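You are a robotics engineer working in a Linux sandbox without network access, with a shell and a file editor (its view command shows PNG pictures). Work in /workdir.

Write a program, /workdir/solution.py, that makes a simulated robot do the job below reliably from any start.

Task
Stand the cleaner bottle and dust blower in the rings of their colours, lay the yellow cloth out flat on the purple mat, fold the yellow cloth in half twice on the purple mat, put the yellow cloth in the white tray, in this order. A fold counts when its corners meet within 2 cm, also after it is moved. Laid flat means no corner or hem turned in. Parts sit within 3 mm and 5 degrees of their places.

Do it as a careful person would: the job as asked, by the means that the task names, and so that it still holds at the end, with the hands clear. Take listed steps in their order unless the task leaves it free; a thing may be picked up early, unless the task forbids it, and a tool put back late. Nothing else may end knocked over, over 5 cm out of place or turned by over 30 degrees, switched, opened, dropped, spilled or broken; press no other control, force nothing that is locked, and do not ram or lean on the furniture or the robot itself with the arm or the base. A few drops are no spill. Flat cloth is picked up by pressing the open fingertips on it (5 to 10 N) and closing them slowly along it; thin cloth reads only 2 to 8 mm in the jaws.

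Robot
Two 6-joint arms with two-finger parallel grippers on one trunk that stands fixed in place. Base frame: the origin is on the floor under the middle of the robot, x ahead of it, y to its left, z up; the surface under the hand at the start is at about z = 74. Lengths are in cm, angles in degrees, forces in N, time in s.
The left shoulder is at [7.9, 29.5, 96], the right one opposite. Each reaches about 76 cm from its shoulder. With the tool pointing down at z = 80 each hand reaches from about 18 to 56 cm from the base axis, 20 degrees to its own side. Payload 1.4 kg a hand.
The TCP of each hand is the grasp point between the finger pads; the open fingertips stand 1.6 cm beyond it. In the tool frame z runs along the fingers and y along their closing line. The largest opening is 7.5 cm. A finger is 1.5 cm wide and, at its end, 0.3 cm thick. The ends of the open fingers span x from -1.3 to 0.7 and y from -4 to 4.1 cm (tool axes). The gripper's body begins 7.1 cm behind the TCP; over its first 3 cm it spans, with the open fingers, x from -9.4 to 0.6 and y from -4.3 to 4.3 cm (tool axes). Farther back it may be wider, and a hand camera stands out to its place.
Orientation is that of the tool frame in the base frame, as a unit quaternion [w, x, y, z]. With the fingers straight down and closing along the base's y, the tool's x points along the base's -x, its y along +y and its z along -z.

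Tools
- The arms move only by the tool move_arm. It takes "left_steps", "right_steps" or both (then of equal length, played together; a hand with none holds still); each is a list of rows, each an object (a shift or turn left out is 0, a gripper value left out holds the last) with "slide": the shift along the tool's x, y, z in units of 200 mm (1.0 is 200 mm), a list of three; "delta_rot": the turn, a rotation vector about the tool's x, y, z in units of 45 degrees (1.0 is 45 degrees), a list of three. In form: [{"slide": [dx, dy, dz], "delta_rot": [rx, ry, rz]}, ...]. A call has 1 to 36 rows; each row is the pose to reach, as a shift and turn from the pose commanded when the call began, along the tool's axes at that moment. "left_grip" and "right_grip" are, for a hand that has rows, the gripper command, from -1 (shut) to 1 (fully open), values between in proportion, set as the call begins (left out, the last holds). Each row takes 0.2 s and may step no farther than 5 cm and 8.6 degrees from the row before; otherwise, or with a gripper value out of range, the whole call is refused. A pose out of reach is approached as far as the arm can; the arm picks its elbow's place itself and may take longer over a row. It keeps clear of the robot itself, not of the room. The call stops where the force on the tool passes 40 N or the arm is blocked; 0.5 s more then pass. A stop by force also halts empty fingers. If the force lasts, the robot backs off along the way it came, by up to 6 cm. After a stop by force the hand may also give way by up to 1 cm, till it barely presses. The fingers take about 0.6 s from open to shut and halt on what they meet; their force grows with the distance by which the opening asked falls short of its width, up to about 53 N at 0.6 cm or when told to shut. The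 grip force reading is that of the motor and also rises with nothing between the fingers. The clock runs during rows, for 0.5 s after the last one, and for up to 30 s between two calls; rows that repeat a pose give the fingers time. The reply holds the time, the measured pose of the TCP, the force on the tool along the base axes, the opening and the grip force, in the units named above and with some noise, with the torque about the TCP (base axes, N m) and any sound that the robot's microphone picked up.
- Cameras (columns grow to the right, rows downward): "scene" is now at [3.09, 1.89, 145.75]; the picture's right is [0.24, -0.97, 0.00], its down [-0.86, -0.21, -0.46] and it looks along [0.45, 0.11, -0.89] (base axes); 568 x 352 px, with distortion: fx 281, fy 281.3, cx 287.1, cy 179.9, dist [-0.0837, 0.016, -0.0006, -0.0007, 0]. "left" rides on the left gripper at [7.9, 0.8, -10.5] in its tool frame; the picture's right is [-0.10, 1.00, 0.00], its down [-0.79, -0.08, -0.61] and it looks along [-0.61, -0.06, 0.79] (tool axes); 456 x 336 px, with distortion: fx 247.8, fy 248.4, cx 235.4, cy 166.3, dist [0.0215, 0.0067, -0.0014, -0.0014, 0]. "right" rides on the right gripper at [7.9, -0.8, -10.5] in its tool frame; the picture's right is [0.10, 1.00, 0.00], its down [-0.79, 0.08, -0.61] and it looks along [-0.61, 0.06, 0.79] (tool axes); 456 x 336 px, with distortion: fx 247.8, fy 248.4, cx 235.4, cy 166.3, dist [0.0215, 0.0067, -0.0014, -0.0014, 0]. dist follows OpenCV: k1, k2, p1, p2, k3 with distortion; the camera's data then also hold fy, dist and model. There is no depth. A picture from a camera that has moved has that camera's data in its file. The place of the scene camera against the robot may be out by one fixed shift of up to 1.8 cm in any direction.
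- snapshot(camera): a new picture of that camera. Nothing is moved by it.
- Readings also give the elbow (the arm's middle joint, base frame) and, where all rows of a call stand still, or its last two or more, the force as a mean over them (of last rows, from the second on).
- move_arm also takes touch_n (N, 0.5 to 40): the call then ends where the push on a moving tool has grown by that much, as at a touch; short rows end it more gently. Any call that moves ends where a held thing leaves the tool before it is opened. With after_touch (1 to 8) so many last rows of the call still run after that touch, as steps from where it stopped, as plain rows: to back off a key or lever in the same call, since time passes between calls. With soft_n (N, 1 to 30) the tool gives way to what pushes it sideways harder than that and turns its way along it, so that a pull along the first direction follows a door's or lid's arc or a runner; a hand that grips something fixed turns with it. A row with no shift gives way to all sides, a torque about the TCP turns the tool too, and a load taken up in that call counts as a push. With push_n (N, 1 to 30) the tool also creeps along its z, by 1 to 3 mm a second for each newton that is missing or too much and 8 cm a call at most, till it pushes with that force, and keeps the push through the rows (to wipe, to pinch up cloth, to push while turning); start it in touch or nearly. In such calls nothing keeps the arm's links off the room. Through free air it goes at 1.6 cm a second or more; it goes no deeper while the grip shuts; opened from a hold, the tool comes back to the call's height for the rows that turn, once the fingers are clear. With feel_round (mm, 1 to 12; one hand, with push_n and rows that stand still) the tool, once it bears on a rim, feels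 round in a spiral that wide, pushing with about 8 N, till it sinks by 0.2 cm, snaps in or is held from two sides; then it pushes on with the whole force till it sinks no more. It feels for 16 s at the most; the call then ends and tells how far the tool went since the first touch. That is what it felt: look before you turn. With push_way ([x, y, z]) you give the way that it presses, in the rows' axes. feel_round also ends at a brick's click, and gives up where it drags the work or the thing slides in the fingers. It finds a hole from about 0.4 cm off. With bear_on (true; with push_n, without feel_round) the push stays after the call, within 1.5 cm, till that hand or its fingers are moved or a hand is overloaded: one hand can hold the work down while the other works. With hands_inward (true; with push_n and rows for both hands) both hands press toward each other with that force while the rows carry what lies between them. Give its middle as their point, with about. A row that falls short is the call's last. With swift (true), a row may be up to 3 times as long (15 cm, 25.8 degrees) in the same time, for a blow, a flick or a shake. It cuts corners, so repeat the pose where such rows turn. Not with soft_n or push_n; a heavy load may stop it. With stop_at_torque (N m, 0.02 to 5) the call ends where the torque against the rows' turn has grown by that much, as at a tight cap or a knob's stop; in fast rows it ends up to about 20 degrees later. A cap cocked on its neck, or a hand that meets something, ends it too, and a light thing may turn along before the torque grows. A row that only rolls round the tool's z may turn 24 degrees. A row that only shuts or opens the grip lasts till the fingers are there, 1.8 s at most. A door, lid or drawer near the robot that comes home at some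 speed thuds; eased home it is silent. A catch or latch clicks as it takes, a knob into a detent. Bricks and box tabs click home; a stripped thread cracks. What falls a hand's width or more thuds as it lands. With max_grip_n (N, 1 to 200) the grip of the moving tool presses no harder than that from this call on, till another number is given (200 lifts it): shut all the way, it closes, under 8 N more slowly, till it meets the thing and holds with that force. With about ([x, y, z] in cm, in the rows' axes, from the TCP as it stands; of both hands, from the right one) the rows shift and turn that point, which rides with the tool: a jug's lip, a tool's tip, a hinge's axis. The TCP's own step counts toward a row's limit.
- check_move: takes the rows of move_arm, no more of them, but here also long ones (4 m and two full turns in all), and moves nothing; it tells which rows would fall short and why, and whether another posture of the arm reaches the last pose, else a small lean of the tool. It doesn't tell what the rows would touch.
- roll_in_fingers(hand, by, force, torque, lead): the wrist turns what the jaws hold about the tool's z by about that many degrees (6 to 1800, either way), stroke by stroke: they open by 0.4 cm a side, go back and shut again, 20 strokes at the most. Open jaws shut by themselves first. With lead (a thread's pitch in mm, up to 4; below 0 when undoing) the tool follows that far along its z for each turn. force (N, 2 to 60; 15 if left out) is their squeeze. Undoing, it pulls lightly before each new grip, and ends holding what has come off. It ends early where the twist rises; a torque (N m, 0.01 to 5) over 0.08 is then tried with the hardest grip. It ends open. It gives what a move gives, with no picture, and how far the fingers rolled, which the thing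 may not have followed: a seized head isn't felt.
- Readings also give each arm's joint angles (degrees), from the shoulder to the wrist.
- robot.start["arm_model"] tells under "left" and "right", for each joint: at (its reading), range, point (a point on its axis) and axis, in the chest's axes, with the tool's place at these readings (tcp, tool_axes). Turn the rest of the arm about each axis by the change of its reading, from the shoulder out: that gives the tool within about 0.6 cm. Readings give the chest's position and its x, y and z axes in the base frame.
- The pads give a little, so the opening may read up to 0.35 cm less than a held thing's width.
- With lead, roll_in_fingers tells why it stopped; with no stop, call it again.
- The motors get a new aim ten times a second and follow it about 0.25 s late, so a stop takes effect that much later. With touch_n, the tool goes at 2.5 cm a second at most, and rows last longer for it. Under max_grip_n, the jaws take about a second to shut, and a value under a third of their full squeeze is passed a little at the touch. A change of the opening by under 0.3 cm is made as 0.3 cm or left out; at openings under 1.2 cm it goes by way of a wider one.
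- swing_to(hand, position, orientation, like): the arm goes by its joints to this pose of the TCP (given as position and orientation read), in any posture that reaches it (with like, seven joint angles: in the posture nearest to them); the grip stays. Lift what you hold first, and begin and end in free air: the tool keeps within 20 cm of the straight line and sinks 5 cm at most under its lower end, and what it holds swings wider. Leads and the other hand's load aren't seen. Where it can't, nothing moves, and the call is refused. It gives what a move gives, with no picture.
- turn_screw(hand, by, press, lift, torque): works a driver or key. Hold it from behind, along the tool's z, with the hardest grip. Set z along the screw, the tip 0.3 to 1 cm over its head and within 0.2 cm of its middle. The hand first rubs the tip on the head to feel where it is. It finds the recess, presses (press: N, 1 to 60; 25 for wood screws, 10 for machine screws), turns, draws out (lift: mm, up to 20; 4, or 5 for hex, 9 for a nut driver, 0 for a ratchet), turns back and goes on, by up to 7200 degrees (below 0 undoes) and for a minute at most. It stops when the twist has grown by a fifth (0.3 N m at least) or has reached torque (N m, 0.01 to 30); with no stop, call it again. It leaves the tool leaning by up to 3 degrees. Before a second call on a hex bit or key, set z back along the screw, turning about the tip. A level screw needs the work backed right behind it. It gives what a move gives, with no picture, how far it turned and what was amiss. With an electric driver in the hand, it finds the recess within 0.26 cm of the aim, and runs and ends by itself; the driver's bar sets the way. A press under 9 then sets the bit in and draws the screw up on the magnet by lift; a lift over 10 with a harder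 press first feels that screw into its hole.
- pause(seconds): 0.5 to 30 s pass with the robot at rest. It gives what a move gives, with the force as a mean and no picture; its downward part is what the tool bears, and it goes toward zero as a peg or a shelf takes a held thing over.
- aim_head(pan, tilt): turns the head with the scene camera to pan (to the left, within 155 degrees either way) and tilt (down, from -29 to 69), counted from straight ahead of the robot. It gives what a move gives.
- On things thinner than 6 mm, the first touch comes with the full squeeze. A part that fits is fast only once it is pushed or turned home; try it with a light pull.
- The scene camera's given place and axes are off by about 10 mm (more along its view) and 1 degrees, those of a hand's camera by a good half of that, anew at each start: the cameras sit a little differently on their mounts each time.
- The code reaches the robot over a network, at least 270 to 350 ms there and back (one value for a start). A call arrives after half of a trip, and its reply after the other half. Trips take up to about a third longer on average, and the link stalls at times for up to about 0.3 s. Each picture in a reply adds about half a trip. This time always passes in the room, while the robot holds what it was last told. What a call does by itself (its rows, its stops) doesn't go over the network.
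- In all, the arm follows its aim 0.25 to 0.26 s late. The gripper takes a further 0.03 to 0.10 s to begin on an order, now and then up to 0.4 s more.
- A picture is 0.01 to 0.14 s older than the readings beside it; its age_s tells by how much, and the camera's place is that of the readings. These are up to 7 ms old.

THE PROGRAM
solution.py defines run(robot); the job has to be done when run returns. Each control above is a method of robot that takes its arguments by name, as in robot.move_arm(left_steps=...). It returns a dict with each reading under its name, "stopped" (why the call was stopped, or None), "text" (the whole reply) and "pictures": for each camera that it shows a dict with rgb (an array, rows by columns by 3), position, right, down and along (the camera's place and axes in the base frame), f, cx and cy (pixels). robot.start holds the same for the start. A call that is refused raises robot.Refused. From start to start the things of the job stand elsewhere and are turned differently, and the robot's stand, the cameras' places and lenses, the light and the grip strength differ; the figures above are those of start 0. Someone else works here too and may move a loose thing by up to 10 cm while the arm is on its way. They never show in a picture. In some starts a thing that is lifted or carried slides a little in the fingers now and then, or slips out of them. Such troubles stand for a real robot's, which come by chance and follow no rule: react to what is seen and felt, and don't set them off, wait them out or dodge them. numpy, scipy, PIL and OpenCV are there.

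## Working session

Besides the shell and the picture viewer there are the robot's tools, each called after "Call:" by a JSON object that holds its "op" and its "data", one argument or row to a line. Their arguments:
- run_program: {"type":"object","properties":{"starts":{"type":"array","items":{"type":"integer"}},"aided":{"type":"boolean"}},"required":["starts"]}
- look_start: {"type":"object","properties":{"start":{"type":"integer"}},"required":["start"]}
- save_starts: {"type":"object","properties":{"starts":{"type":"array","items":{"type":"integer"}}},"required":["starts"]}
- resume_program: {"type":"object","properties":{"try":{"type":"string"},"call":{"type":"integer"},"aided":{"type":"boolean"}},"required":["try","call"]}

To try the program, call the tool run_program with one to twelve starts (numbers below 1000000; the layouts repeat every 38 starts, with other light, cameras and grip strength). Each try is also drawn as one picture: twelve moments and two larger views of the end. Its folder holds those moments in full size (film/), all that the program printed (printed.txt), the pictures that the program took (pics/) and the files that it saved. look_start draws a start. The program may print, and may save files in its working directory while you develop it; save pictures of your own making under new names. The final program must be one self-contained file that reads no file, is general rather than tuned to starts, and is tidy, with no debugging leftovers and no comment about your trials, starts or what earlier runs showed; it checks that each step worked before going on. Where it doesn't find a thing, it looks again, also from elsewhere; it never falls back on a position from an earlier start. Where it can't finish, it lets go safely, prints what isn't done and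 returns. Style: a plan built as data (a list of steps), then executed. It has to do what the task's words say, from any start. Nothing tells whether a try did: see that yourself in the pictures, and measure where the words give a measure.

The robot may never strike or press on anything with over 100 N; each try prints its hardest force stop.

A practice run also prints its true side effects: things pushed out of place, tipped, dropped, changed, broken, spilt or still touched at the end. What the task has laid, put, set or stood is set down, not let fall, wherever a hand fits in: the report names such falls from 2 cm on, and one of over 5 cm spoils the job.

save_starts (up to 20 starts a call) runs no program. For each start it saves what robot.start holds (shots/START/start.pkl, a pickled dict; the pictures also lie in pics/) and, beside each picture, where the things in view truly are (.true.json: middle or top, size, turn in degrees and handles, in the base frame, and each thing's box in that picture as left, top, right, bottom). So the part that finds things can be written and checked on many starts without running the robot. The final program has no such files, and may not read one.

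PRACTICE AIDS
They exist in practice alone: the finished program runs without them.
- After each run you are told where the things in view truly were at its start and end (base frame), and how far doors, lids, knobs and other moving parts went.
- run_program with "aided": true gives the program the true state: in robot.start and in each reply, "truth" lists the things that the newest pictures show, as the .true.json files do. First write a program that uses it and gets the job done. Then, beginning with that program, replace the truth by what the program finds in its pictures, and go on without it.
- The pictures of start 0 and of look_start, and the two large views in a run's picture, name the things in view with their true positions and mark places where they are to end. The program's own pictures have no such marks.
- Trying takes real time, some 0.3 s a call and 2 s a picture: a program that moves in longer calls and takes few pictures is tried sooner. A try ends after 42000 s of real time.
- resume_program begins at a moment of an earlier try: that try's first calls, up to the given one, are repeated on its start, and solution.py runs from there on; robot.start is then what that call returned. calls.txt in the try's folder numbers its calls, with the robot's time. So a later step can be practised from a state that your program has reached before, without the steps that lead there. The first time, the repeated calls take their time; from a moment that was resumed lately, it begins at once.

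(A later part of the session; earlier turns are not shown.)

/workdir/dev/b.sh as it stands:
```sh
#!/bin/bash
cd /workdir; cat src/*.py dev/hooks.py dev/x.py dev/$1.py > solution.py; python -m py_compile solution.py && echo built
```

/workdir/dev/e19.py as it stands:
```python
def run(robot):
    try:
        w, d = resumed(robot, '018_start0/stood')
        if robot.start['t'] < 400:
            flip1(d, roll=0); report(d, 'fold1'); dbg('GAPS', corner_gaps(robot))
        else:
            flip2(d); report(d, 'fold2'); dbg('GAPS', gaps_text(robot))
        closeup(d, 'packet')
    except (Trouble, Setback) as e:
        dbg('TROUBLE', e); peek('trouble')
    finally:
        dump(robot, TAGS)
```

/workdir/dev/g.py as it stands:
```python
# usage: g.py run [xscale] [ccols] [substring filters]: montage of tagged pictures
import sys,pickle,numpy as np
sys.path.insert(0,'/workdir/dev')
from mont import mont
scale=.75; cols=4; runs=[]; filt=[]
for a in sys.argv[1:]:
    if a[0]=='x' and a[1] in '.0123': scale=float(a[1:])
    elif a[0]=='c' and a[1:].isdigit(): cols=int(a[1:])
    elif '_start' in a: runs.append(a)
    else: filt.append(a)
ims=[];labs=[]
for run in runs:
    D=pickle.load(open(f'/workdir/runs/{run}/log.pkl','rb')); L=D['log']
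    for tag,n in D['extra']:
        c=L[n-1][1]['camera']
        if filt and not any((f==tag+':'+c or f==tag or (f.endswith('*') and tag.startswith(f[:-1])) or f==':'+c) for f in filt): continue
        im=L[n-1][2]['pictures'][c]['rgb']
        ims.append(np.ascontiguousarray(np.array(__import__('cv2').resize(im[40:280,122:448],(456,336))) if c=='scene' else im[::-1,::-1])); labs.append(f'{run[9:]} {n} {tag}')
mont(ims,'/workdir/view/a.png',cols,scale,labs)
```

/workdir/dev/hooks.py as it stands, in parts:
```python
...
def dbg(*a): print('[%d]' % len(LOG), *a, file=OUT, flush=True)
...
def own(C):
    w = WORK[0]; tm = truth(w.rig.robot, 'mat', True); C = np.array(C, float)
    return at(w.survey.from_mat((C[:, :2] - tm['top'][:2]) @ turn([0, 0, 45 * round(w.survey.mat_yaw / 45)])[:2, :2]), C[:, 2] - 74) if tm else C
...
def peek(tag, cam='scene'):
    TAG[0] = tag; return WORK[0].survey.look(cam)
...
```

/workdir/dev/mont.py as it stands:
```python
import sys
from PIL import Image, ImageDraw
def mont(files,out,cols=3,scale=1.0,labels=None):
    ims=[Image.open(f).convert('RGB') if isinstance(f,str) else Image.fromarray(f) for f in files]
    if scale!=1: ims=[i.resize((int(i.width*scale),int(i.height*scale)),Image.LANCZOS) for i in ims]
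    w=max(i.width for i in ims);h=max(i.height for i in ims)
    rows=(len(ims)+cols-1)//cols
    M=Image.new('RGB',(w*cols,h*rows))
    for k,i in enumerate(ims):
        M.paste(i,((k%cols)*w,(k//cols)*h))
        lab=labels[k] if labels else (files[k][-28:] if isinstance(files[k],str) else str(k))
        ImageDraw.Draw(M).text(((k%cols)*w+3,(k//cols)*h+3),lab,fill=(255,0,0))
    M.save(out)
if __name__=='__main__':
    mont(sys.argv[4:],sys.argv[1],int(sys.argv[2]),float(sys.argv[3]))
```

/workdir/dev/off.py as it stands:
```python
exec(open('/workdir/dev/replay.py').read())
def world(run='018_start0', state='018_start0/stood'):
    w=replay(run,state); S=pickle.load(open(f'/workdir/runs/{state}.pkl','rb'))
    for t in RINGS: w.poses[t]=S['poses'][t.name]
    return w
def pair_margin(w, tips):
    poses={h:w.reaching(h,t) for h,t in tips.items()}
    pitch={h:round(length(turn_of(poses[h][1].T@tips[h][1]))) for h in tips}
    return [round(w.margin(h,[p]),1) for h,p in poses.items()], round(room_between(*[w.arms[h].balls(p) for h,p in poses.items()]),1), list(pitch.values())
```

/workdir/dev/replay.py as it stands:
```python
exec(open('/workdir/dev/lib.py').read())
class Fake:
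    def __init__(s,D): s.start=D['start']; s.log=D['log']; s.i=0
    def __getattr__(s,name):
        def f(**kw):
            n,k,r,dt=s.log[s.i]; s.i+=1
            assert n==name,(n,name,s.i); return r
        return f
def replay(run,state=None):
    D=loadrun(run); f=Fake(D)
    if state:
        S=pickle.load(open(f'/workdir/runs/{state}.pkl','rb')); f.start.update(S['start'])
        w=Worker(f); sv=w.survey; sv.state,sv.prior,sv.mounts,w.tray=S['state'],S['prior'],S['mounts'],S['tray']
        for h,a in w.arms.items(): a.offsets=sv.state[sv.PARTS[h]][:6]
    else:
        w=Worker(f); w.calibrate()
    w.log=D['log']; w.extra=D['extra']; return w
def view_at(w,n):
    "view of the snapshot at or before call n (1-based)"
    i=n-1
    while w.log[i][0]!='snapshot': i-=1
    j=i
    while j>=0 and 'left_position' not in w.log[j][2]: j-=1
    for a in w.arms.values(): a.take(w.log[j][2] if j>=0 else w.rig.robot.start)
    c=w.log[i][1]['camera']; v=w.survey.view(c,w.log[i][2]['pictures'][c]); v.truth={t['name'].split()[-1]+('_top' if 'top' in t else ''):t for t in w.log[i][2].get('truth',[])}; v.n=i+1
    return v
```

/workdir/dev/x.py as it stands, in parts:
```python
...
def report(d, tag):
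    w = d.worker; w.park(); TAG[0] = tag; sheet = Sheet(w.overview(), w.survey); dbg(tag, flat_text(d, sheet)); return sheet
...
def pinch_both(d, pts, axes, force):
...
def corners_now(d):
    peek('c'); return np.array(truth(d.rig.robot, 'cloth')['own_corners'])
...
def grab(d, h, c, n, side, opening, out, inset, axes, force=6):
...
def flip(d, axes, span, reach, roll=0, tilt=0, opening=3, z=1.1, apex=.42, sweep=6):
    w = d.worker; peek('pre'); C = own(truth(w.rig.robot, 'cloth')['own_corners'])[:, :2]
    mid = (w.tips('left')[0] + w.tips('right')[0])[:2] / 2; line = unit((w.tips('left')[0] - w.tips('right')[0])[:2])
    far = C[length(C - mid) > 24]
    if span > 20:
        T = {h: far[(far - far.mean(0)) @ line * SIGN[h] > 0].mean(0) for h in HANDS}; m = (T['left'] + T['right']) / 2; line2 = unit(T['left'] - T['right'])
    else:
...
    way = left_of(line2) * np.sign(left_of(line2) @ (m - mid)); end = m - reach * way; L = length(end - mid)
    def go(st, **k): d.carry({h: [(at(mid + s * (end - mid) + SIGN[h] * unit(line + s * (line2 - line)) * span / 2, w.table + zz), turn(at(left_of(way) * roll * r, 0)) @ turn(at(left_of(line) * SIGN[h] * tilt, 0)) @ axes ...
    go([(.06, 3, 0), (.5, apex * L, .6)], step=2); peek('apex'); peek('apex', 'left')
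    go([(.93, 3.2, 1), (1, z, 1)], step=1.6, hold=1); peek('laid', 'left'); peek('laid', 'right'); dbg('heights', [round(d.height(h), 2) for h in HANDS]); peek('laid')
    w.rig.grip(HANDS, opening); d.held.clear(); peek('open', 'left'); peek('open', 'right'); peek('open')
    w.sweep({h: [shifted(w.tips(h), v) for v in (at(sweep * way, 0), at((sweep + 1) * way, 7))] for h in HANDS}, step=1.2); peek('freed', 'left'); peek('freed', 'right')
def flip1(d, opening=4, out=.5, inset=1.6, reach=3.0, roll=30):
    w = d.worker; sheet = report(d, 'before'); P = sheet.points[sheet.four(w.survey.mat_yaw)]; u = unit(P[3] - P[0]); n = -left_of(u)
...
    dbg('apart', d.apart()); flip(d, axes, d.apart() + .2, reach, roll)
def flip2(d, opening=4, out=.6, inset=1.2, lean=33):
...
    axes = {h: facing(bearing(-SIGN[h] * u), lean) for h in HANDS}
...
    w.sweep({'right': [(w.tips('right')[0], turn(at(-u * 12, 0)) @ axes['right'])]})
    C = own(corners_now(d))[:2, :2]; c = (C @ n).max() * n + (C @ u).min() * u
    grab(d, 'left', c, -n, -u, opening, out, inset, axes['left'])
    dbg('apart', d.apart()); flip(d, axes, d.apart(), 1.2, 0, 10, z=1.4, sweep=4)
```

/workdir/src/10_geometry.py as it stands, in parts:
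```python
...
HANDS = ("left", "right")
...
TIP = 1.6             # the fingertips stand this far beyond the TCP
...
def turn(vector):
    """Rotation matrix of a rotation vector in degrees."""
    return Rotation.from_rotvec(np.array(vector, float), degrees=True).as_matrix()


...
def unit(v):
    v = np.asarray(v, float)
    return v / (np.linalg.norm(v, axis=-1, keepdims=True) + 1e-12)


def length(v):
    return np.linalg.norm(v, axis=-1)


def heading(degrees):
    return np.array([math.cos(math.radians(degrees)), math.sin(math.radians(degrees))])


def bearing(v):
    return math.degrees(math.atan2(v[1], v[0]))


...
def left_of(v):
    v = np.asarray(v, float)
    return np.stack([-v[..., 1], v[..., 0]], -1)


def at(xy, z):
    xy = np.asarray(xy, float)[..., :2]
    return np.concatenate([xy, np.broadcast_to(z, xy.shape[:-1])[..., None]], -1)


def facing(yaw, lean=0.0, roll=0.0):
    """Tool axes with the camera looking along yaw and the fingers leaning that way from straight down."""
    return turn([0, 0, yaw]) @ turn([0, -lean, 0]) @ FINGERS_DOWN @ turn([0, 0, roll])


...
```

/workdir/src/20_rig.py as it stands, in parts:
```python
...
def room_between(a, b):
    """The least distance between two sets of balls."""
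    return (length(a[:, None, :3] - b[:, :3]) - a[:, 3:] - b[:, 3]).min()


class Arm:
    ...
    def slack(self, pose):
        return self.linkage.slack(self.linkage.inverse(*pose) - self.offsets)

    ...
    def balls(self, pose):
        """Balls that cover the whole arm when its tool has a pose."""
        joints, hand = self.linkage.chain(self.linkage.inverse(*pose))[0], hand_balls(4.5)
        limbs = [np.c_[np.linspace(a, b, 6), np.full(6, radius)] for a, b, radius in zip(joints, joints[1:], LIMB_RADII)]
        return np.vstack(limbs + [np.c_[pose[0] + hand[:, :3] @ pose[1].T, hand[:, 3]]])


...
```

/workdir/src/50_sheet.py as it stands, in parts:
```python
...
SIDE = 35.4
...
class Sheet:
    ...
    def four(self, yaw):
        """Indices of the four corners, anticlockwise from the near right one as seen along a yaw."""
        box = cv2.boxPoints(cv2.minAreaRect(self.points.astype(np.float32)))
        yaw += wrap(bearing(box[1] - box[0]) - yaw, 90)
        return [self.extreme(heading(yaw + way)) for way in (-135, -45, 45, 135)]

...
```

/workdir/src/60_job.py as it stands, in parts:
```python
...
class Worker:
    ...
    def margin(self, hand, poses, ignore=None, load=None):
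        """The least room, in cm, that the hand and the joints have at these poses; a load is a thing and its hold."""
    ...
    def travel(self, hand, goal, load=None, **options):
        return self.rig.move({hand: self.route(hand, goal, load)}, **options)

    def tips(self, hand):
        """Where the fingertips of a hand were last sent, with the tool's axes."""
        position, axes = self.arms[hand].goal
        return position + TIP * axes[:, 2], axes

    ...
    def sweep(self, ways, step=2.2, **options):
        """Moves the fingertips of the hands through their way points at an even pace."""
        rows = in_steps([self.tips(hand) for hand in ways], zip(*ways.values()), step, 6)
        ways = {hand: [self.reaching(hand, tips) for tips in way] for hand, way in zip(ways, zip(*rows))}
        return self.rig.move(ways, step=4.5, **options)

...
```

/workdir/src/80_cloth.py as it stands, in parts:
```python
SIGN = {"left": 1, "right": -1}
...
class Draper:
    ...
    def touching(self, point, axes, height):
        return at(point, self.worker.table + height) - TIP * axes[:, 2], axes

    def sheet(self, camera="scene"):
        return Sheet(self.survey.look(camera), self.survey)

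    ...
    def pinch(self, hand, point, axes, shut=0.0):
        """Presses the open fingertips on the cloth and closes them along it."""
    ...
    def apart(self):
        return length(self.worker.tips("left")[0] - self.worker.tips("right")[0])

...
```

```bash
cd /workdir; for r in 029 030; do cut -c1-170 runs/${r}_start0/dbg.txt | grep -v '<c>'; done; python dev/g.py 029_start0 030_start0 x.62 c6 held apex laid:left laid:right open:left open:right freed:left freed:right packet trouble
```

```text
[2]   <before> t=354 open 0.99 top 0.7 (24.7 22.1 0.1) (60.1 21.5 0.2) (60.1 -13.7 0.4) (24.4 -13.5 0.6) sides [35.4 35.2 35.7 35.6]
[2] before share 1.011 sides [35.1 34.9 34.9 35.5] diag [49.4 49.9] ang [98, 94, 98, 94] dev -0.3/0.0 -0.5/0.1 -0.3/0.0 -0.4/0.0
[4] close left [ 0.83 -0.14]
[7] pressed left h 0.34 off [-0.18 -0.13] [2.06 0.95 6.34]
[9] pinched left [59.1  19.66] yaw -90 lean 30 gap 0.22 53.4
[11]    held - (0.7 -1.7 0.7) - -
[13] close right [1.36 0.1 ]
[14]    REACH right hand row 1 (row 1: the arm can't take that pose from this posture; short by 1.2 cm and 5.0 degrees)
[15]    REACH right hand row 5 (row 5: the arm can't take that pose from this posture; short by 0.8 cm and 1.0 degrees)
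[17] pressed right h 0.45 off [-3.91 -1.55] [ 2.36 -0.1   6.05]
[19] TROUBLE the cloth did not come along
[20]   <trouble> t=383 open 0.99 top 2.2 (25.6 22.5 0.1) (57.7 21.1 0.7) (60.1 -13.7 0.4) (24.5 -13.2 0.6) sides [32.2 34.9 35.6 35.7]
[2]   <before> t=414 open 0.51 top 2.1 (47.6 22.2 0.5) (47.9 20.8 0.6) (46.6 -14.8 0.3) (49.1 -12.9 0.1) sides [ 1.4 35.6  3.1 35.1]
[2] before share 0.508 sides [17.3 34.7 16.8 35.3] diag [39.  38.8] ang [100, 127, 96, 99] dev -1.8/0.0 -0.4/0.0 -0.3/0.0 -0.6/0.1
[4] close right [-0.77  1.4 ]
[7] pressed right h 0.58 off [-0.07  0.06] [-1.04 -2.06  7.59]
[9] pinched right [31.56 21.83] yaw -268 lean 33 gap 0.14 53.0
[11]    held - - - -
[15] close left [0.73 0.17]
[18] pressed left h 0.43 off [ 0.02 -0.13] [-0.59  0.61  6.22]
[20] pinched left [46.94 20.47] yaw -88 lean 33 gap 0.19 53.1
[22]    held (0.7 -1.4 0.8) (0.8 -1.2 1.9) - -
[22] apart 14.650019095547242
[23]   <pre> t=445 open 0.49 top 2.2 (45.4 21.7 0.8) (45.3 21.5 1.9) (47.3 -13.4 0.5) (49.5 -12.0 0.1) sides [ 1.1 35.   2.6 34. ]
[24]   <flip> t=445 open 0.49 top 2.2 (45.4 21.7 0.8) (45.3 21.5 1.9) (47.3 -13.4 0.5) (49.5 -12.0 0.1) sides [ 1.1 35.   2.6 34. ]
[24] target [ 56.65 -15.26] [ 0.96 -0.29] [[47.79 -7.11]
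 [49.15 -7.53]]
[26]   <apex> t=450 open 0.26 top 17.8 (54.2 3.3 16.1) (54.1 3.2 17.2) (47.3 -13.5 0.5) (49.5 -12.0 0.1) sides [ 1.1 24.6  2.7 22.7]
[27]    margin left -4.2 at [ 64.   -16.27  75.4 ]
[28]    STOPPED stopped in row 18 (left hand): the force on the tool passed its limit at 40 N (the readings are from after the stop); the commanded pose is now the me
[28] TROUBLE the cloth did not come along
[29]   <trouble> t=456 open 0.25 top 4.9 (64.1 -14.3 2.7) (63.6 -14.0 3.4) (47.5 -13.8 0.1) (49.6 -12.2 0.1) sides [ 0.9 16.4  2.6 14.9]
```

View /workdir/view/a.png

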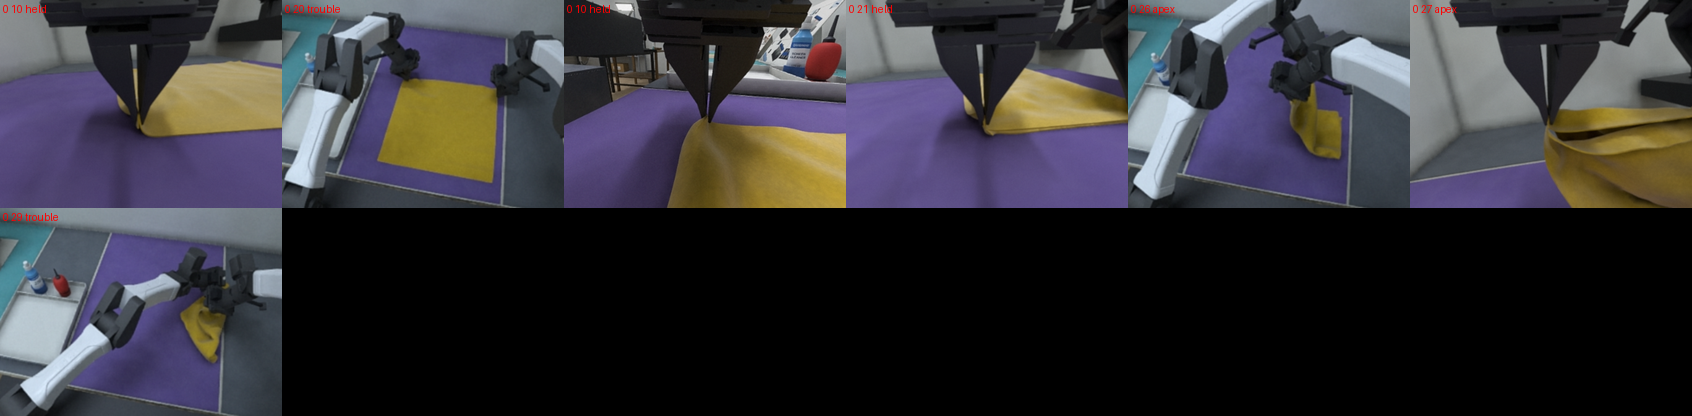

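```bash
cd /workdir && python - <<'E'
s=open('dev/x.py').read()
a=s.index("        s = d.sheet(); P = s.points[s.four(w.survey.mat_yaw)]; line2"); b=s.index("    way = left_of(line2)")
s=s[:a]+"        line2 = unit(d.P[1] - d.P[0]); m = far.mean(0) - line2 * (SIDE / 4 - .2); dbg('target', m, line2)\n"+s[b:]
a=s.index("def flip1"); 
s=s[:a]+'''def flip1(d, opening=4, out=.5, inset=1.6, reach=3.0, roll=30):
    w = d.worker; sheet = report(d, 'before'); P = sheet.points[sheet.four(w.survey.mat_yaw)]; u = unit(P[3] - P[0]); n = -left_of(u)
    axes = {h: facing(bearing(-SIGN[h] * u), 8) for h in HANDS}; C = own(corners_now(d))[:, :2]
    pts = {h: C[length(C - c).argmin()] + (opening / 2 - out) * n - SIGN[h] * inset * u for h, c in (('left', P[3]), ('right', P[0]))}
    for h in HANDS: w.travel(h, d.touching(pts[h], axes[h], 4), opening=opening)
    pinch_both(d, pts, axes, 6); peek('held', 'left'); peek('held', 'right')
    axes = {h: facing(bearing(-SIGN[h] * u), 20) for h in HANDS}
    dbg('apart', d.apart()); flip(d, axes, d.apart() + .2, reach, roll)
def flip2(d, opening=4, out=.6, inset=1.2, lean=33):
    w = d.worker; sheet = report(d, 'before'); d.P = P = sheet.points[sheet.four(w.survey.mat_yaw)]; u = unit(P[2] + P[3] - P[0] - P[1]); n = -left_of(u)
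    axes = {h: facing(bearing(-SIGN[h] * u), lean) for h in HANDS}
    w.travel('right', d.touching(P[3] + (opening / 2 - out) * n - inset * u, axes['right'], 4), opening=opening)
    d.pinch('right', P[3] + (opening / 2 - out) * n - inset * u, axes['right']); peek('held', 'right')
    w.sweep({'right': [(w.tips('right')[0], turn(at(-u * 12, 0)) @ axes['right'])]})
    C = own(corners_now(d))[:2, :2]; c = (C @ n).max() * n + (C @ u).min() * u
    grab(d, 'left', c, -n, -u, opening, out, inset, axes['left'])
    dbg('apart', d.apart()); flip(d, axes, d.apart(), 1.2, 0, 10, z=1.4, sweep=4)
'''
open('dev/x.py','w').write(s)
E
sed -i 's/flip1(d);/flip1(d, roll=0);/' dev/e19.py; dev/b.sh e19
```

```text
built
```

Call:
{"op": "resume_program", "data": {
  "try": "025_start0",
  "call": 169,
  "aided": true
}}

```text
start 0: the program ran to its end; ended at 403 s after 35 calls; force stops 0; side effects: none; picture: runs/031_start0/film.png
truly, at the start (base frame, cm): blue screen cleaner bottle middle [42.9, 16.1, 81.2], turned -69.0 degrees; red dust blower middle [60.9, 7.5, 80.4], turned 2.0 degrees; yellow cloth middle [43.9, -23.8, 75.8], its own corners [[37.6, -19.3, 74.1], [36.0, -30.8, 74.1], [51.3, -24.1, 74.1], [43.5, -15.6, 74.5]], 25% lying open; purple mat top [54.6, 8.6, 74.0], turned -90.0 degrees; white tray top [36.8, 46.9, 74.4], turned -90.0 degrees; white tray middle [40.6, 46.9, 75.8], turned -90.0 degrees
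truly, at the end (base frame, cm): blue screen cleaner bottle middle [53.0, 51.9, 81.6], turned -22.0 degrees; red dust blower middle [53.1, 42.1, 80.8], turned 39.0 degrees; yellow cloth middle [51.0, 4.0, 74.3], its own corners [[59.5, 21.3, 74.7], [59.5, 21.8, 74.1], [59.9, -13.7, 74.2], [58.9, -13.3, 74.7]], 50% lying open; purple mat top [54.6, 8.6, 74.0], turned -90.0 degrees; white tray top [36.8, 46.9, 74.4], turned -90.0 degrees; white tray middle [40.6, 46.9, 75.8], turned -90.0 degrees
```

Call:
{"op": "resume_program", "data": {
  "try": "023_start0",
  "call": 199,
  "aided": true
}}

```text
start 0: the program ran to its end; ended at 476 s after 40 calls; force stops 0; side effects: none; picture: runs/032_start0/film.png
truly, at the start (base frame, cm): blue screen cleaner bottle middle [42.9, 16.1, 81.2], turned -69.0 degrees; red dust blower middle [60.9, 7.5, 80.4], turned 2.0 degrees; yellow cloth middle [43.9, -23.8, 75.8], its own corners [[37.6, -19.3, 74.1], [36.0, -30.8, 74.1], [51.3, -24.1, 74.1], [43.5, -15.6, 74.5]], 25% lying open; purple mat top [54.6, 8.6, 74.0], turned -90.0 degrees; white tray top [36.8, 46.9, 74.4], turned -90.0 degrees; white tray middle [40.6, 46.9, 75.8], turned -90.0 degrees
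truly, at the end (base frame, cm): blue screen cleaner bottle middle [53.0, 51.9, 81.6], turned -22.0 degrees; red dust blower middle [53.1, 42.1, 80.8], turned 39.0 degrees; yellow cloth middle [41.3, -9.3, 74.6], its own corners [[49.8, -11.5, 75.4], [49.3, -14.9, 76.0], [48.1, -14.1, 74.1], [50.5, -12.4, 74.1]], 25% lying open; purple mat top [54.6, 8.6, 74.0], turned -90.0 degrees; white tray top [36.8, 46.9, 74.4], turned -90.0 degrees
```

```bash
cd /workdir; for r in 031 032; do cut -c1-170 runs/${r}_start0/dbg.txt | grep -v '<c>'; done; python dev/g.py 031_start0 032_start0 x.62 c6 held apex laid:left laid:right open:left open:right freed:left freed:right packet trouble
```

```text
[2]   <before> t=354 open 0.99 top 0.7 (24.7 22.1 0.1) (60.1 21.5 0.2) (60.1 -13.7 0.4) (24.4 -13.5 0.6) sides [35.4 35.2 35.7 35.6]
[2] before share 1.011 sides [35.1 34.9 34.9 35.5] diag [49.4 49.9] ang [98, 94, 98, 94] dev -0.3/0.0 -0.5/0.1 -0.3/0.0 -0.4/0.0
[9] pressed both [(np.float64(0.11), array([-0.1 ,  0.04]), array([-1.18,  0.41,  7.26])), (np.float64(-0.01), array([-0.06, -0.05]), array([-1.16, -0.87,  6.04]))]
[12] closed [0.22, 0.2] moved (1.7 -0.4) (-0.8 -0.3) (-1.4 -0.6) (2.0 1.7)
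[15] apart 32.19226641463213
[16]   <pre> t=376 open 0.95 top 2.5 (25.7 21.7 1.1) (58.5 21.5 0.2) (58.6 -14.1 0.3) (26.0 -11.6 2.5) sides [32.8 35.6 32.7 33.3]
[18]   <apex> t=381 open 0.58 top 13.9 (40.2 21.3 12.0) (58.5 21.5 0.2) (58.6 -14.1 0.3) (40.7 -12.1 13.7) sides [21.8 35.6 22.4 33.5]
[22] heights [np.float64(1.05), np.float64(0.94)]
[23]   <laid> t=385 open 0.50 top 2.6 (54.8 20.8 0.6) (58.5 21.5 0.2) (58.6 -14.0 0.2) (55.2 -12.5 2.5) sides [ 3.8 35.5  4.4 33.4]
[27]   <open> t=388 open 0.50 top 3.0 (55.5 20.6 3.0) (58.5 21.5 0.2) (58.6 -14.0 0.3) (56.6 -12.9 2.4) sides [ 4.2 35.5  3.1 33.5]
[32]   <fold1> t=398 open 0.50 top 1.5 (58.5 21.0 0.7) (58.5 21.5 0.1) (58.6 -14.0 0.2) (57.6 -13.6 0.7) sides [ 0.8 35.5  1.2 34.6]
[32] fold1 share 0.499 sides [17.2 34.8 16.8 35.4] diag [39. 39.] ang [94, 102, 100, 98] dev -0.6/0.0 -0.5/0.0 -0.4/0.0 -0.5/0.0
[32] GAPS [0.8, 35.0, 35.5, 34.6, 35.1, 1.2]
[33]   <closeup> t=398 open 0.50 top 1.5 (58.5 21.0 0.7) (58.5 21.5 0.1) (58.6 -14.0 0.2) (57.6 -13.6 0.7) sides [ 0.8 35.5  1.2 34.6]
[34]    REACH left hand  row 14 (row 14: joint 4 at its end (1 is at the shoulder); short by 2.5 cm and 3.0 degrees)
[2]   <before> t=414 open 0.51 top 2.1 (47.6 22.2 0.5) (47.9 20.8 0.6) (46.6 -14.8 0.3) (49.1 -12.9 0.1) sides [ 1.4 35.6  3.1 35.1]
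[2] before share 0.508 sides [17.3 34.7 16.8 35.3] diag [39.  38.8] ang [100, 127, 96, 99] dev -1.8/0.0 -0.4/0.0 -0.3/0.0 -0.6/0.1
[6] pressed right h 0.50 off [-0.05  0.07] [-1.24 -2.89  6.65]
[8] pinched right [32.33 20.43] yaw -268 lean 33 gap 0.38 19.2
[13] close left [0.65 1.17]
[16] pressed left h 0.30 off [ 0.09 -0.22] [-0.61  0.8   6.38]
[18] pinched left [46.19 21.24] yaw -88 lean 33 gap 0.3 53.3
[20]    held (0.7 -1.4 1.4) (0.6 -0.2 1.2) - -
[20] apart 12.953328304644305
[21]   <pre> t=448 open 0.48 top 2.3 (44.5 22.3 1.4) (44.7 21.1 1.2) (46.7 -14.1 0.4) (49.1 -12.6 0.1) sides [ 1.2 35.3  2.8 35.3]
[21] target [ 39.24 -13.86] [1.   0.06]
[23]   <apex> t=452 open 0.26 top 15.3 (44.9 5.6 14.4) (45.0 4.4 14.2) (46.7 -14.1 0.4) (49.1 -12.6 0.1) sides [ 1.2 23.2  2.8 23.6]
[27] heights [np.float64(1.18), np.float64(1.57)]
[28]   <laid> t=457 open 0.22 top 3.3 (45.2 -10.8 1.2) (45.3 -12.0 1.0) (46.8 -14.3 0.1) (49.2 -12.6 0.1) sides [1.2 2.9 2.9 4.5]
[32]   <open> t=460 open 0.24 top 2.7 (46.7 -10.4 1.3) (46.3 -12.1 1.0) (46.8 -14.3 0.1) (49.2 -12.6 0.1) sides [1.8 2.4 2.9 3.5]
[37]   <fold2> t=470 open 0.25 top 2.9 (48.5 -11.7 1.4) (48.0 -15.1 2.0) (46.8 -14.3 0.1) (49.2 -12.6 0.1) sides [3.5 2.4 2.9 1.7]
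[37] fold2 share 0.248 sides [17.6 17.3 18.1 15.3] diag [24.1 24.1] ang [114, 93, 90, 105] dev -1.0/0.0 -0.3/0.3 -0.5/0.0 -1.1/0.4
[37] GAPS max 3.5  (0.4 1.7 1.4) (-0.1 -1.7 2.0) (-1.3 -0.9 0.1) (1.1 0.8 0.1)
[38]   <closeup> t=470 open 0.25 top 2.9 (48.5 -11.7 1.4) (48.0 -15.1 2.0) (46.8 -14.3 0.1) (49.2 -12.6 0.1) sides [3.5 2.4 2.9 1.7]
[39]    REACH left hand  row 15 (row 15: joint 4 at its end (1 is at the shoulder); short by 0.5 cm and 1.0 degrees)
[39] TROUBLE approach
[40]   <trouble> t=475 open 0.25 top 2.9 (48.5 -11.7 1.4) (48.0 -15.1 2.0) (46.8 -14.3 0.1) (49.2 -12.6 0.1) sides [3.5 2.4 2.9 1.7]
```

View /workdir/view/a.png

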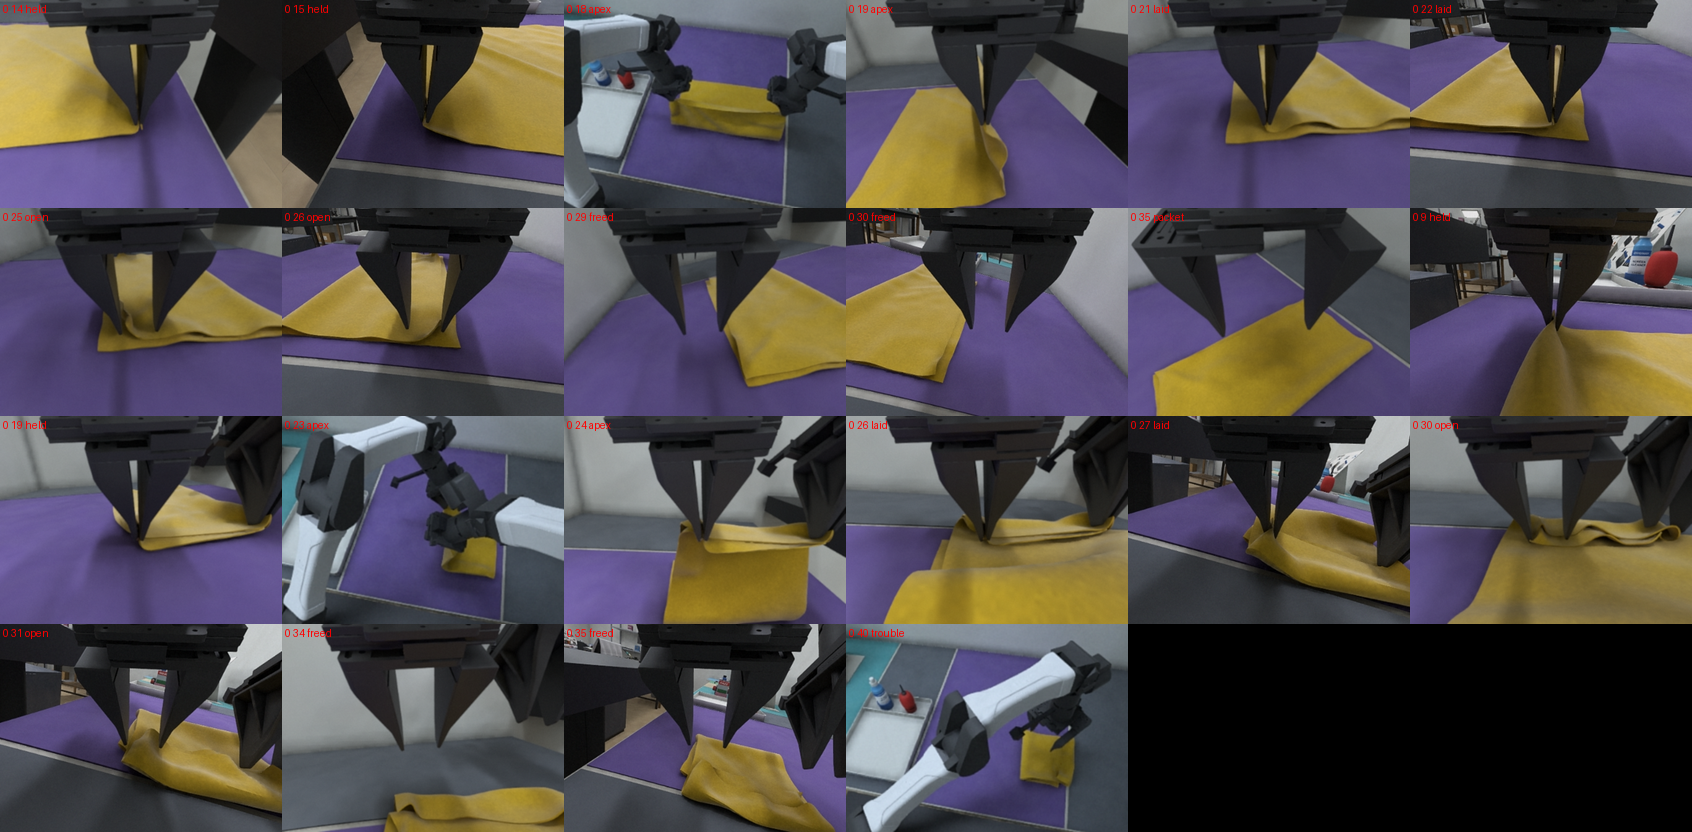

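```bash
cd /workdir && cat > /tmp/o2.py <<'E'
exec(open('/workdir/dev/off.py').read())
import itertools
w=world(); w.tray=(w.tray[0]+[0,5],w.tray[1]); w.poses={}
def options(h,p,line,twists,leans,rolls,z):
    out=[]
    for f in (0,180):
        for t in twists:
            for l in leans:
                for r in rolls:
                    axes=turn(at(line*r,0))@facing(bearing(line)+f+t,l)
                    pose=at(p,74+z)-TIP*axes[:,2],axes
                    if w.arms[h].slack(pose)<4: continue
                    m=w.margin(h,[pose])
                    if m>.8: out.append((m,(f,t,l,r),w.arms[h].balls(pose)))
    return out
def best(A,B,ok=lambda a,b:True,cost=lambda a:0):
    r=(-9,)
    for a in A:
        for b in B:
            if not ok(a[1],b[1]): continue
            c=room_between(a[2],b[2]); s=min(c,7)-cost(a[1])-cost(b[1])
            if s>r[0]: r=(round(float(s),1),round(float(c),1),a[1],b[1],round(float(min(a[0],b[0])),1))
    return r
for psi in (-20,0,20):
  for cx in (38,41,44,47):
    for cy in (-3,3):
        u=heading(90+psi); line=heading(psi); c=np.array([cx,cy])
        P={h:options(h,c+16.2*u+SIGN[h]*7.4*line,line,(-20,0,20),(-20,-10,0,10,20,30,42),(0,),0) for h in HANDS}
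        r=best(P['left'],P['right'],cost=lambda a:abs(a[1])*.03)
        print(psi,cx,cy,'pinch',r,flush=True)
E
time python /tmp/o2.py
```

```text
-20 38 -3 pinch (0.6, 0.6, (0, 0, 20, 0), (180, 0, -20, 0), 2.5)
-20 38 3 pinch (0.4, 1.6, (0, -20, 30, 0), (0, 20, 42, 0), 1.6)
-20 41 -3 pinch (0.4, 1.6, (0, -20, 30, 0), (0, 20, 42, 0), 1.6)
-20 41 3 pinch (-9,)
-20 44 -3 pinch (-0.2, 1.0, (0, -20, 30, 0), (0, 20, 42, 0), 1.6)
-20 44 3 pinch (-9,)
-20 47 -3 pinch (-1.5, -0.3, (0, -20, 30, 0), (0, 20, 42, 0), 1.6)
-20 47 3 pinch (-9,)
0 38 -3 pinch (0.2, 0.8, (0, 0, 20, 0), (180, -20, -10, 0), 1.2)
0 38 3 pinch (0.8, 1.4, (0, -20, 20, 0), (180, 0, -10, 0), 1.0)
0 41 -3 pinch (1.2, 2.4, (0, 20, -10, 0), (0, 20, 30, 0), 1.3)
0 41 3 pinch (-0.5, 0.1, (0, 0, 0, 0), (0, 20, 30, 0), 1.3)
0 44 -3 pinch (2.3, 3.5, (0, -20, 0, 0), (0, 20, 42, 0), 1.6)
0 44 3 pinch (1.7, 2.3, (0, 0, 0, 0), (0, 20, 42, 0), 1.6)
0 47 -3 pinch (1.5, 1.5, (0, 0, 10, 0), (0, 0, 42, 0), 1.6)
0 47 3 pinch (1.2, 2.4, (0, -20, 10, 0), (0, 20, 42, 0), 1.6)
20 38 -3 pinch (-1.6, -0.4, (0, 20, -20, 0), (0, 20, -10, 0), 1.2)
20 38 3 pinch (-9,)
20 41 -3 pinch (2.1, 2.7, (0, 0, -20, 0), (0, 20, 10, 0), 0.9)
20 41 3 pinch (1.5, 2.7, (0, 20, -20, 0), (0, 20, 10, 0), 0.9)
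20 44 -3 pinch (4.4, 5.0, (0, 0, -20, 0), (0, 20, 30, 0), 1.5)
20 44 3 pinch (4.4, 5.0, (0, 0, -20, 0), (0, 20, 30, 0), 1.5)
20 47 -3 pinch (6.4, 8.2, (0, 20, -20, 0), (0, 0, 42, 0), 1.1)
20 47 3 pinch (6.4, 7.5, (0, 20, -20, 0), (0, 0, 42, 0), 1.1)
real	0m1.644s
user	0m1.026s
sys	0m0.186s
```

```bash
cd /workdir && python - <<'E'
s=open('/tmp/o2.py').read()
s=s[:s.index('for psi in')]+'''
for psi in (0,10,20,30,45,-45):
  for cx in (41,44,47):
    for cy in (-3,3):
      for far in HANDS:
        if far=='right' and psi!=-45 and psi!=45: continue
        u=heading(90+psi); line=heading(psi); c=np.array([cx,cy]); sg={h:1 if h==far else -1 for h in HANDS}
        for end in ((1,-1) if abs(psi)==45 else (1,)):
          P={h:options(h,c+end*16.2*u+sg[h]*7.4*line,line,(-20,-10,0,10,20),(-20,-10,0,10,20,30,42),(0,),0) for h in HANDS}
          r=best(P['left'],P['right'],cost=lambda a:abs(a[1])*.03)
          if r[0]<2: continue
          Q={h:[o for o in options(h,c-end*14.5*u+sg[h]*7.4*line,line,(-20,0,20),(-20,-10,0,10,20,30,42),range(-50,51,10),1.3) if o[1][0]==r[2+(h=='right')][0]] for h in HANDS}
          q=best(Q['left'],Q['right'],cost=lambda a:abs(a[1])*.03+abs(a[3])*.02)
          print(psi,cx,cy,far,end,'pinch',r,'release',q,flush=True)
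'''
open('/tmp/o2.py','w').write(s)
E
time python /tmp/o2.py
```

```text
0 44 -3 left 1 pinch (2.4, 3.3, (0, -10, 0, 0), (0, 20, 42, 0), 1.6) release (3.8, 6.2, (0, -20, 20, -40), (0, 20, 42, 20), 1.0)
10 44 -3 left 1 pinch (4.1, 4.7, (0, 0, -10, 0), (0, 20, 42, 0), 1.0) release (3.8, 6.2, (0, -20, 20, -40), (0, 20, 42, 20), 1.0)
10 44 3 left 1 pinch (4.3, 5.2, (0, -10, -10, 0), (0, 20, 42, 0), 1.5) release (5.2, 7.1, (0, -20, 10, -40), (0, 0, 42, 20), 1.3)
10 47 -3 left 1 pinch (3.5, 3.5, (0, 0, 0, 0), (0, 0, 42, 0), 1.6) release (3.8, 6.2, (0, -20, 20, -40), (0, 20, 42, 20), 1.0)
10 47 3 left 1 pinch (3.2, 4.4, (0, -20, 0, 0), (0, 20, 42, 0), 1.6) release (5.2, 7.1, (0, -20, 10, -40), (0, 0, 42, 20), 1.3)
20 41 -3 left 1 pinch (2.1, 2.7, (0, 0, -20, 0), (0, 20, 10, 0), 0.9) release (5.8, 7.6, (0, 0, 0, -40), (0, 0, 42, 20), 1.1)
20 44 -3 left 1 pinch (4.4, 5.0, (0, 0, -20, 0), (0, 20, 30, 0), 1.5) release (5.2, 7.1, (0, -20, 10, -40), (0, 0, 42, 20), 1.3)
20 44 3 left 1 pinch (4.4, 5.0, (0, 0, -20, 0), (0, 20, 30, 0), 1.5) release (5.8, 7.6, (0, 0, 0, -40), (0, 0, 42, 20), 1.1)
20 47 -3 left 1 pinch (6.4, 8.2, (0, 20, -20, 0), (0, 0, 42, 0), 1.1) release (3.8, 6.2, (0, -20, 20, -40), (0, 20, 42, 20), 1.0)
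20 47 3 left 1 pinch (6.4, 7.5, (0, 20, -20, 0), (0, 0, 42, 0), 1.1) release (5.2, 7.1, (0, -20, 10, -40), (0, 0, 42, 20), 1.3)
30 44 -3 left 1 pinch (4.4, 5.0, (0, 0, -20, 0), (0, 20, 30, 0), 1.1) release (5.2, 7.1, (0, -20, 10, -40), (0, 0, 42, 20), 1.3)
30 44 3 left 1 pinch (4.4, 5.0, (0, 0, -20, 0), (0, 20, 30, 0), 1.1) release (5.8, 7.6, (0, 0, 0, -40), (0, 0, 42, 20), 1.1)
30 47 -3 left 1 pinch (6.7, 7.7, (0, 0, -20, 0), (0, 10, 42, 0), 1.6) release (3.8, 6.2, (0, -20, 20, -40), (0, 20, 42, 20), 1.0)
30 47 3 left 1 pinch (6.7, 7.7, (0, 0, -20, 0), (0, 10, 42, 0), 1.6) release (5.2, 7.1, (0, -20, 10, -40), (0, 0, 42, 20), 1.3)
45 41 -3 left 1 pinch (2.4, 3.6, (180, 20, 42, 0), (0, 20, 0, 0), 1.0) release (6.4, 7.1, (180, 0, 20, -30), (0, 0, 42, 0), 1.7)
45 44 -3 left 1 pinch (6.4, 7.2, (0, 0, -20, 0), (0, 20, 42, 0), 1.3) release (6.0, 8.0, (0, 0, -10, -40), (0, 0, 42, 10), 1.1)
45 44 3 left 1 pinch (6.4, 7.2, (0, 0, -20, 0), (0, 20, 42, 0), 1.3) release (6.2, 7.0, (0, 0, -20, -40), (0, 0, 30, 0), 0.8)
45 47 -3 left 1 pinch (6.7, 7.7, (0, 0, -20, 0), (0, 10, 42, 0), 1.6) release (5.2, 7.1, (0, -20, 10, -40), (0, 0, 42, 20), 1.3)
45 47 3 left 1 pinch (6.7, 7.7, (0, 0, -20, 0), (0, 10, 42, 0), 1.6) release (5.8, 7.6, (0, 0, 0, -40), (0, 0, 42, 20), 1.1)
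-45 41 3 right -1 pinch (2.4, 3.6, (0, -20, 0, 0), (180, -20, 42, 0), 1.0) release (6.4, 7.1, (0, 0, 42, 0), (180, 0, 20, 30), 1.7)
-45 44 -3 right -1 pinch (6.4, 7.2, (0, -20, 42, 0), (0, 0, -20, 0), 1.3) release (6.0, 8.0, (0, 0, 42, -10), (0, 0, -10, 40), 1.1)
-45 44 3 right -1 pinch (6.4, 7.2, (0, -20, 42, 0), (0, 0, -20, 0), 1.3) release (6.0, 8.0, (0, 0, 42, -10), (0, 0, -10, 40), 1.1)
-45 47 -3 right -1 pinch (6.7, 7.7, (0, -10, 42, 0), (0, 0, -20, 0), 1.6) release (5.8, 7.6, (0, 0, 42, -20), (0, 0, 0, 40), 1.1)
-45 47 3 right -1 pinch (6.7, 7.7, (0, -10, 42, 0), (0, 0, -20, 0), 1.6) release (5.2, 7.1, (0, 0, 42, -20), (0, 20, 10, 40), 1.3)
real	0m11.028s
user	0m10.944s
sys	0m0.084s
```

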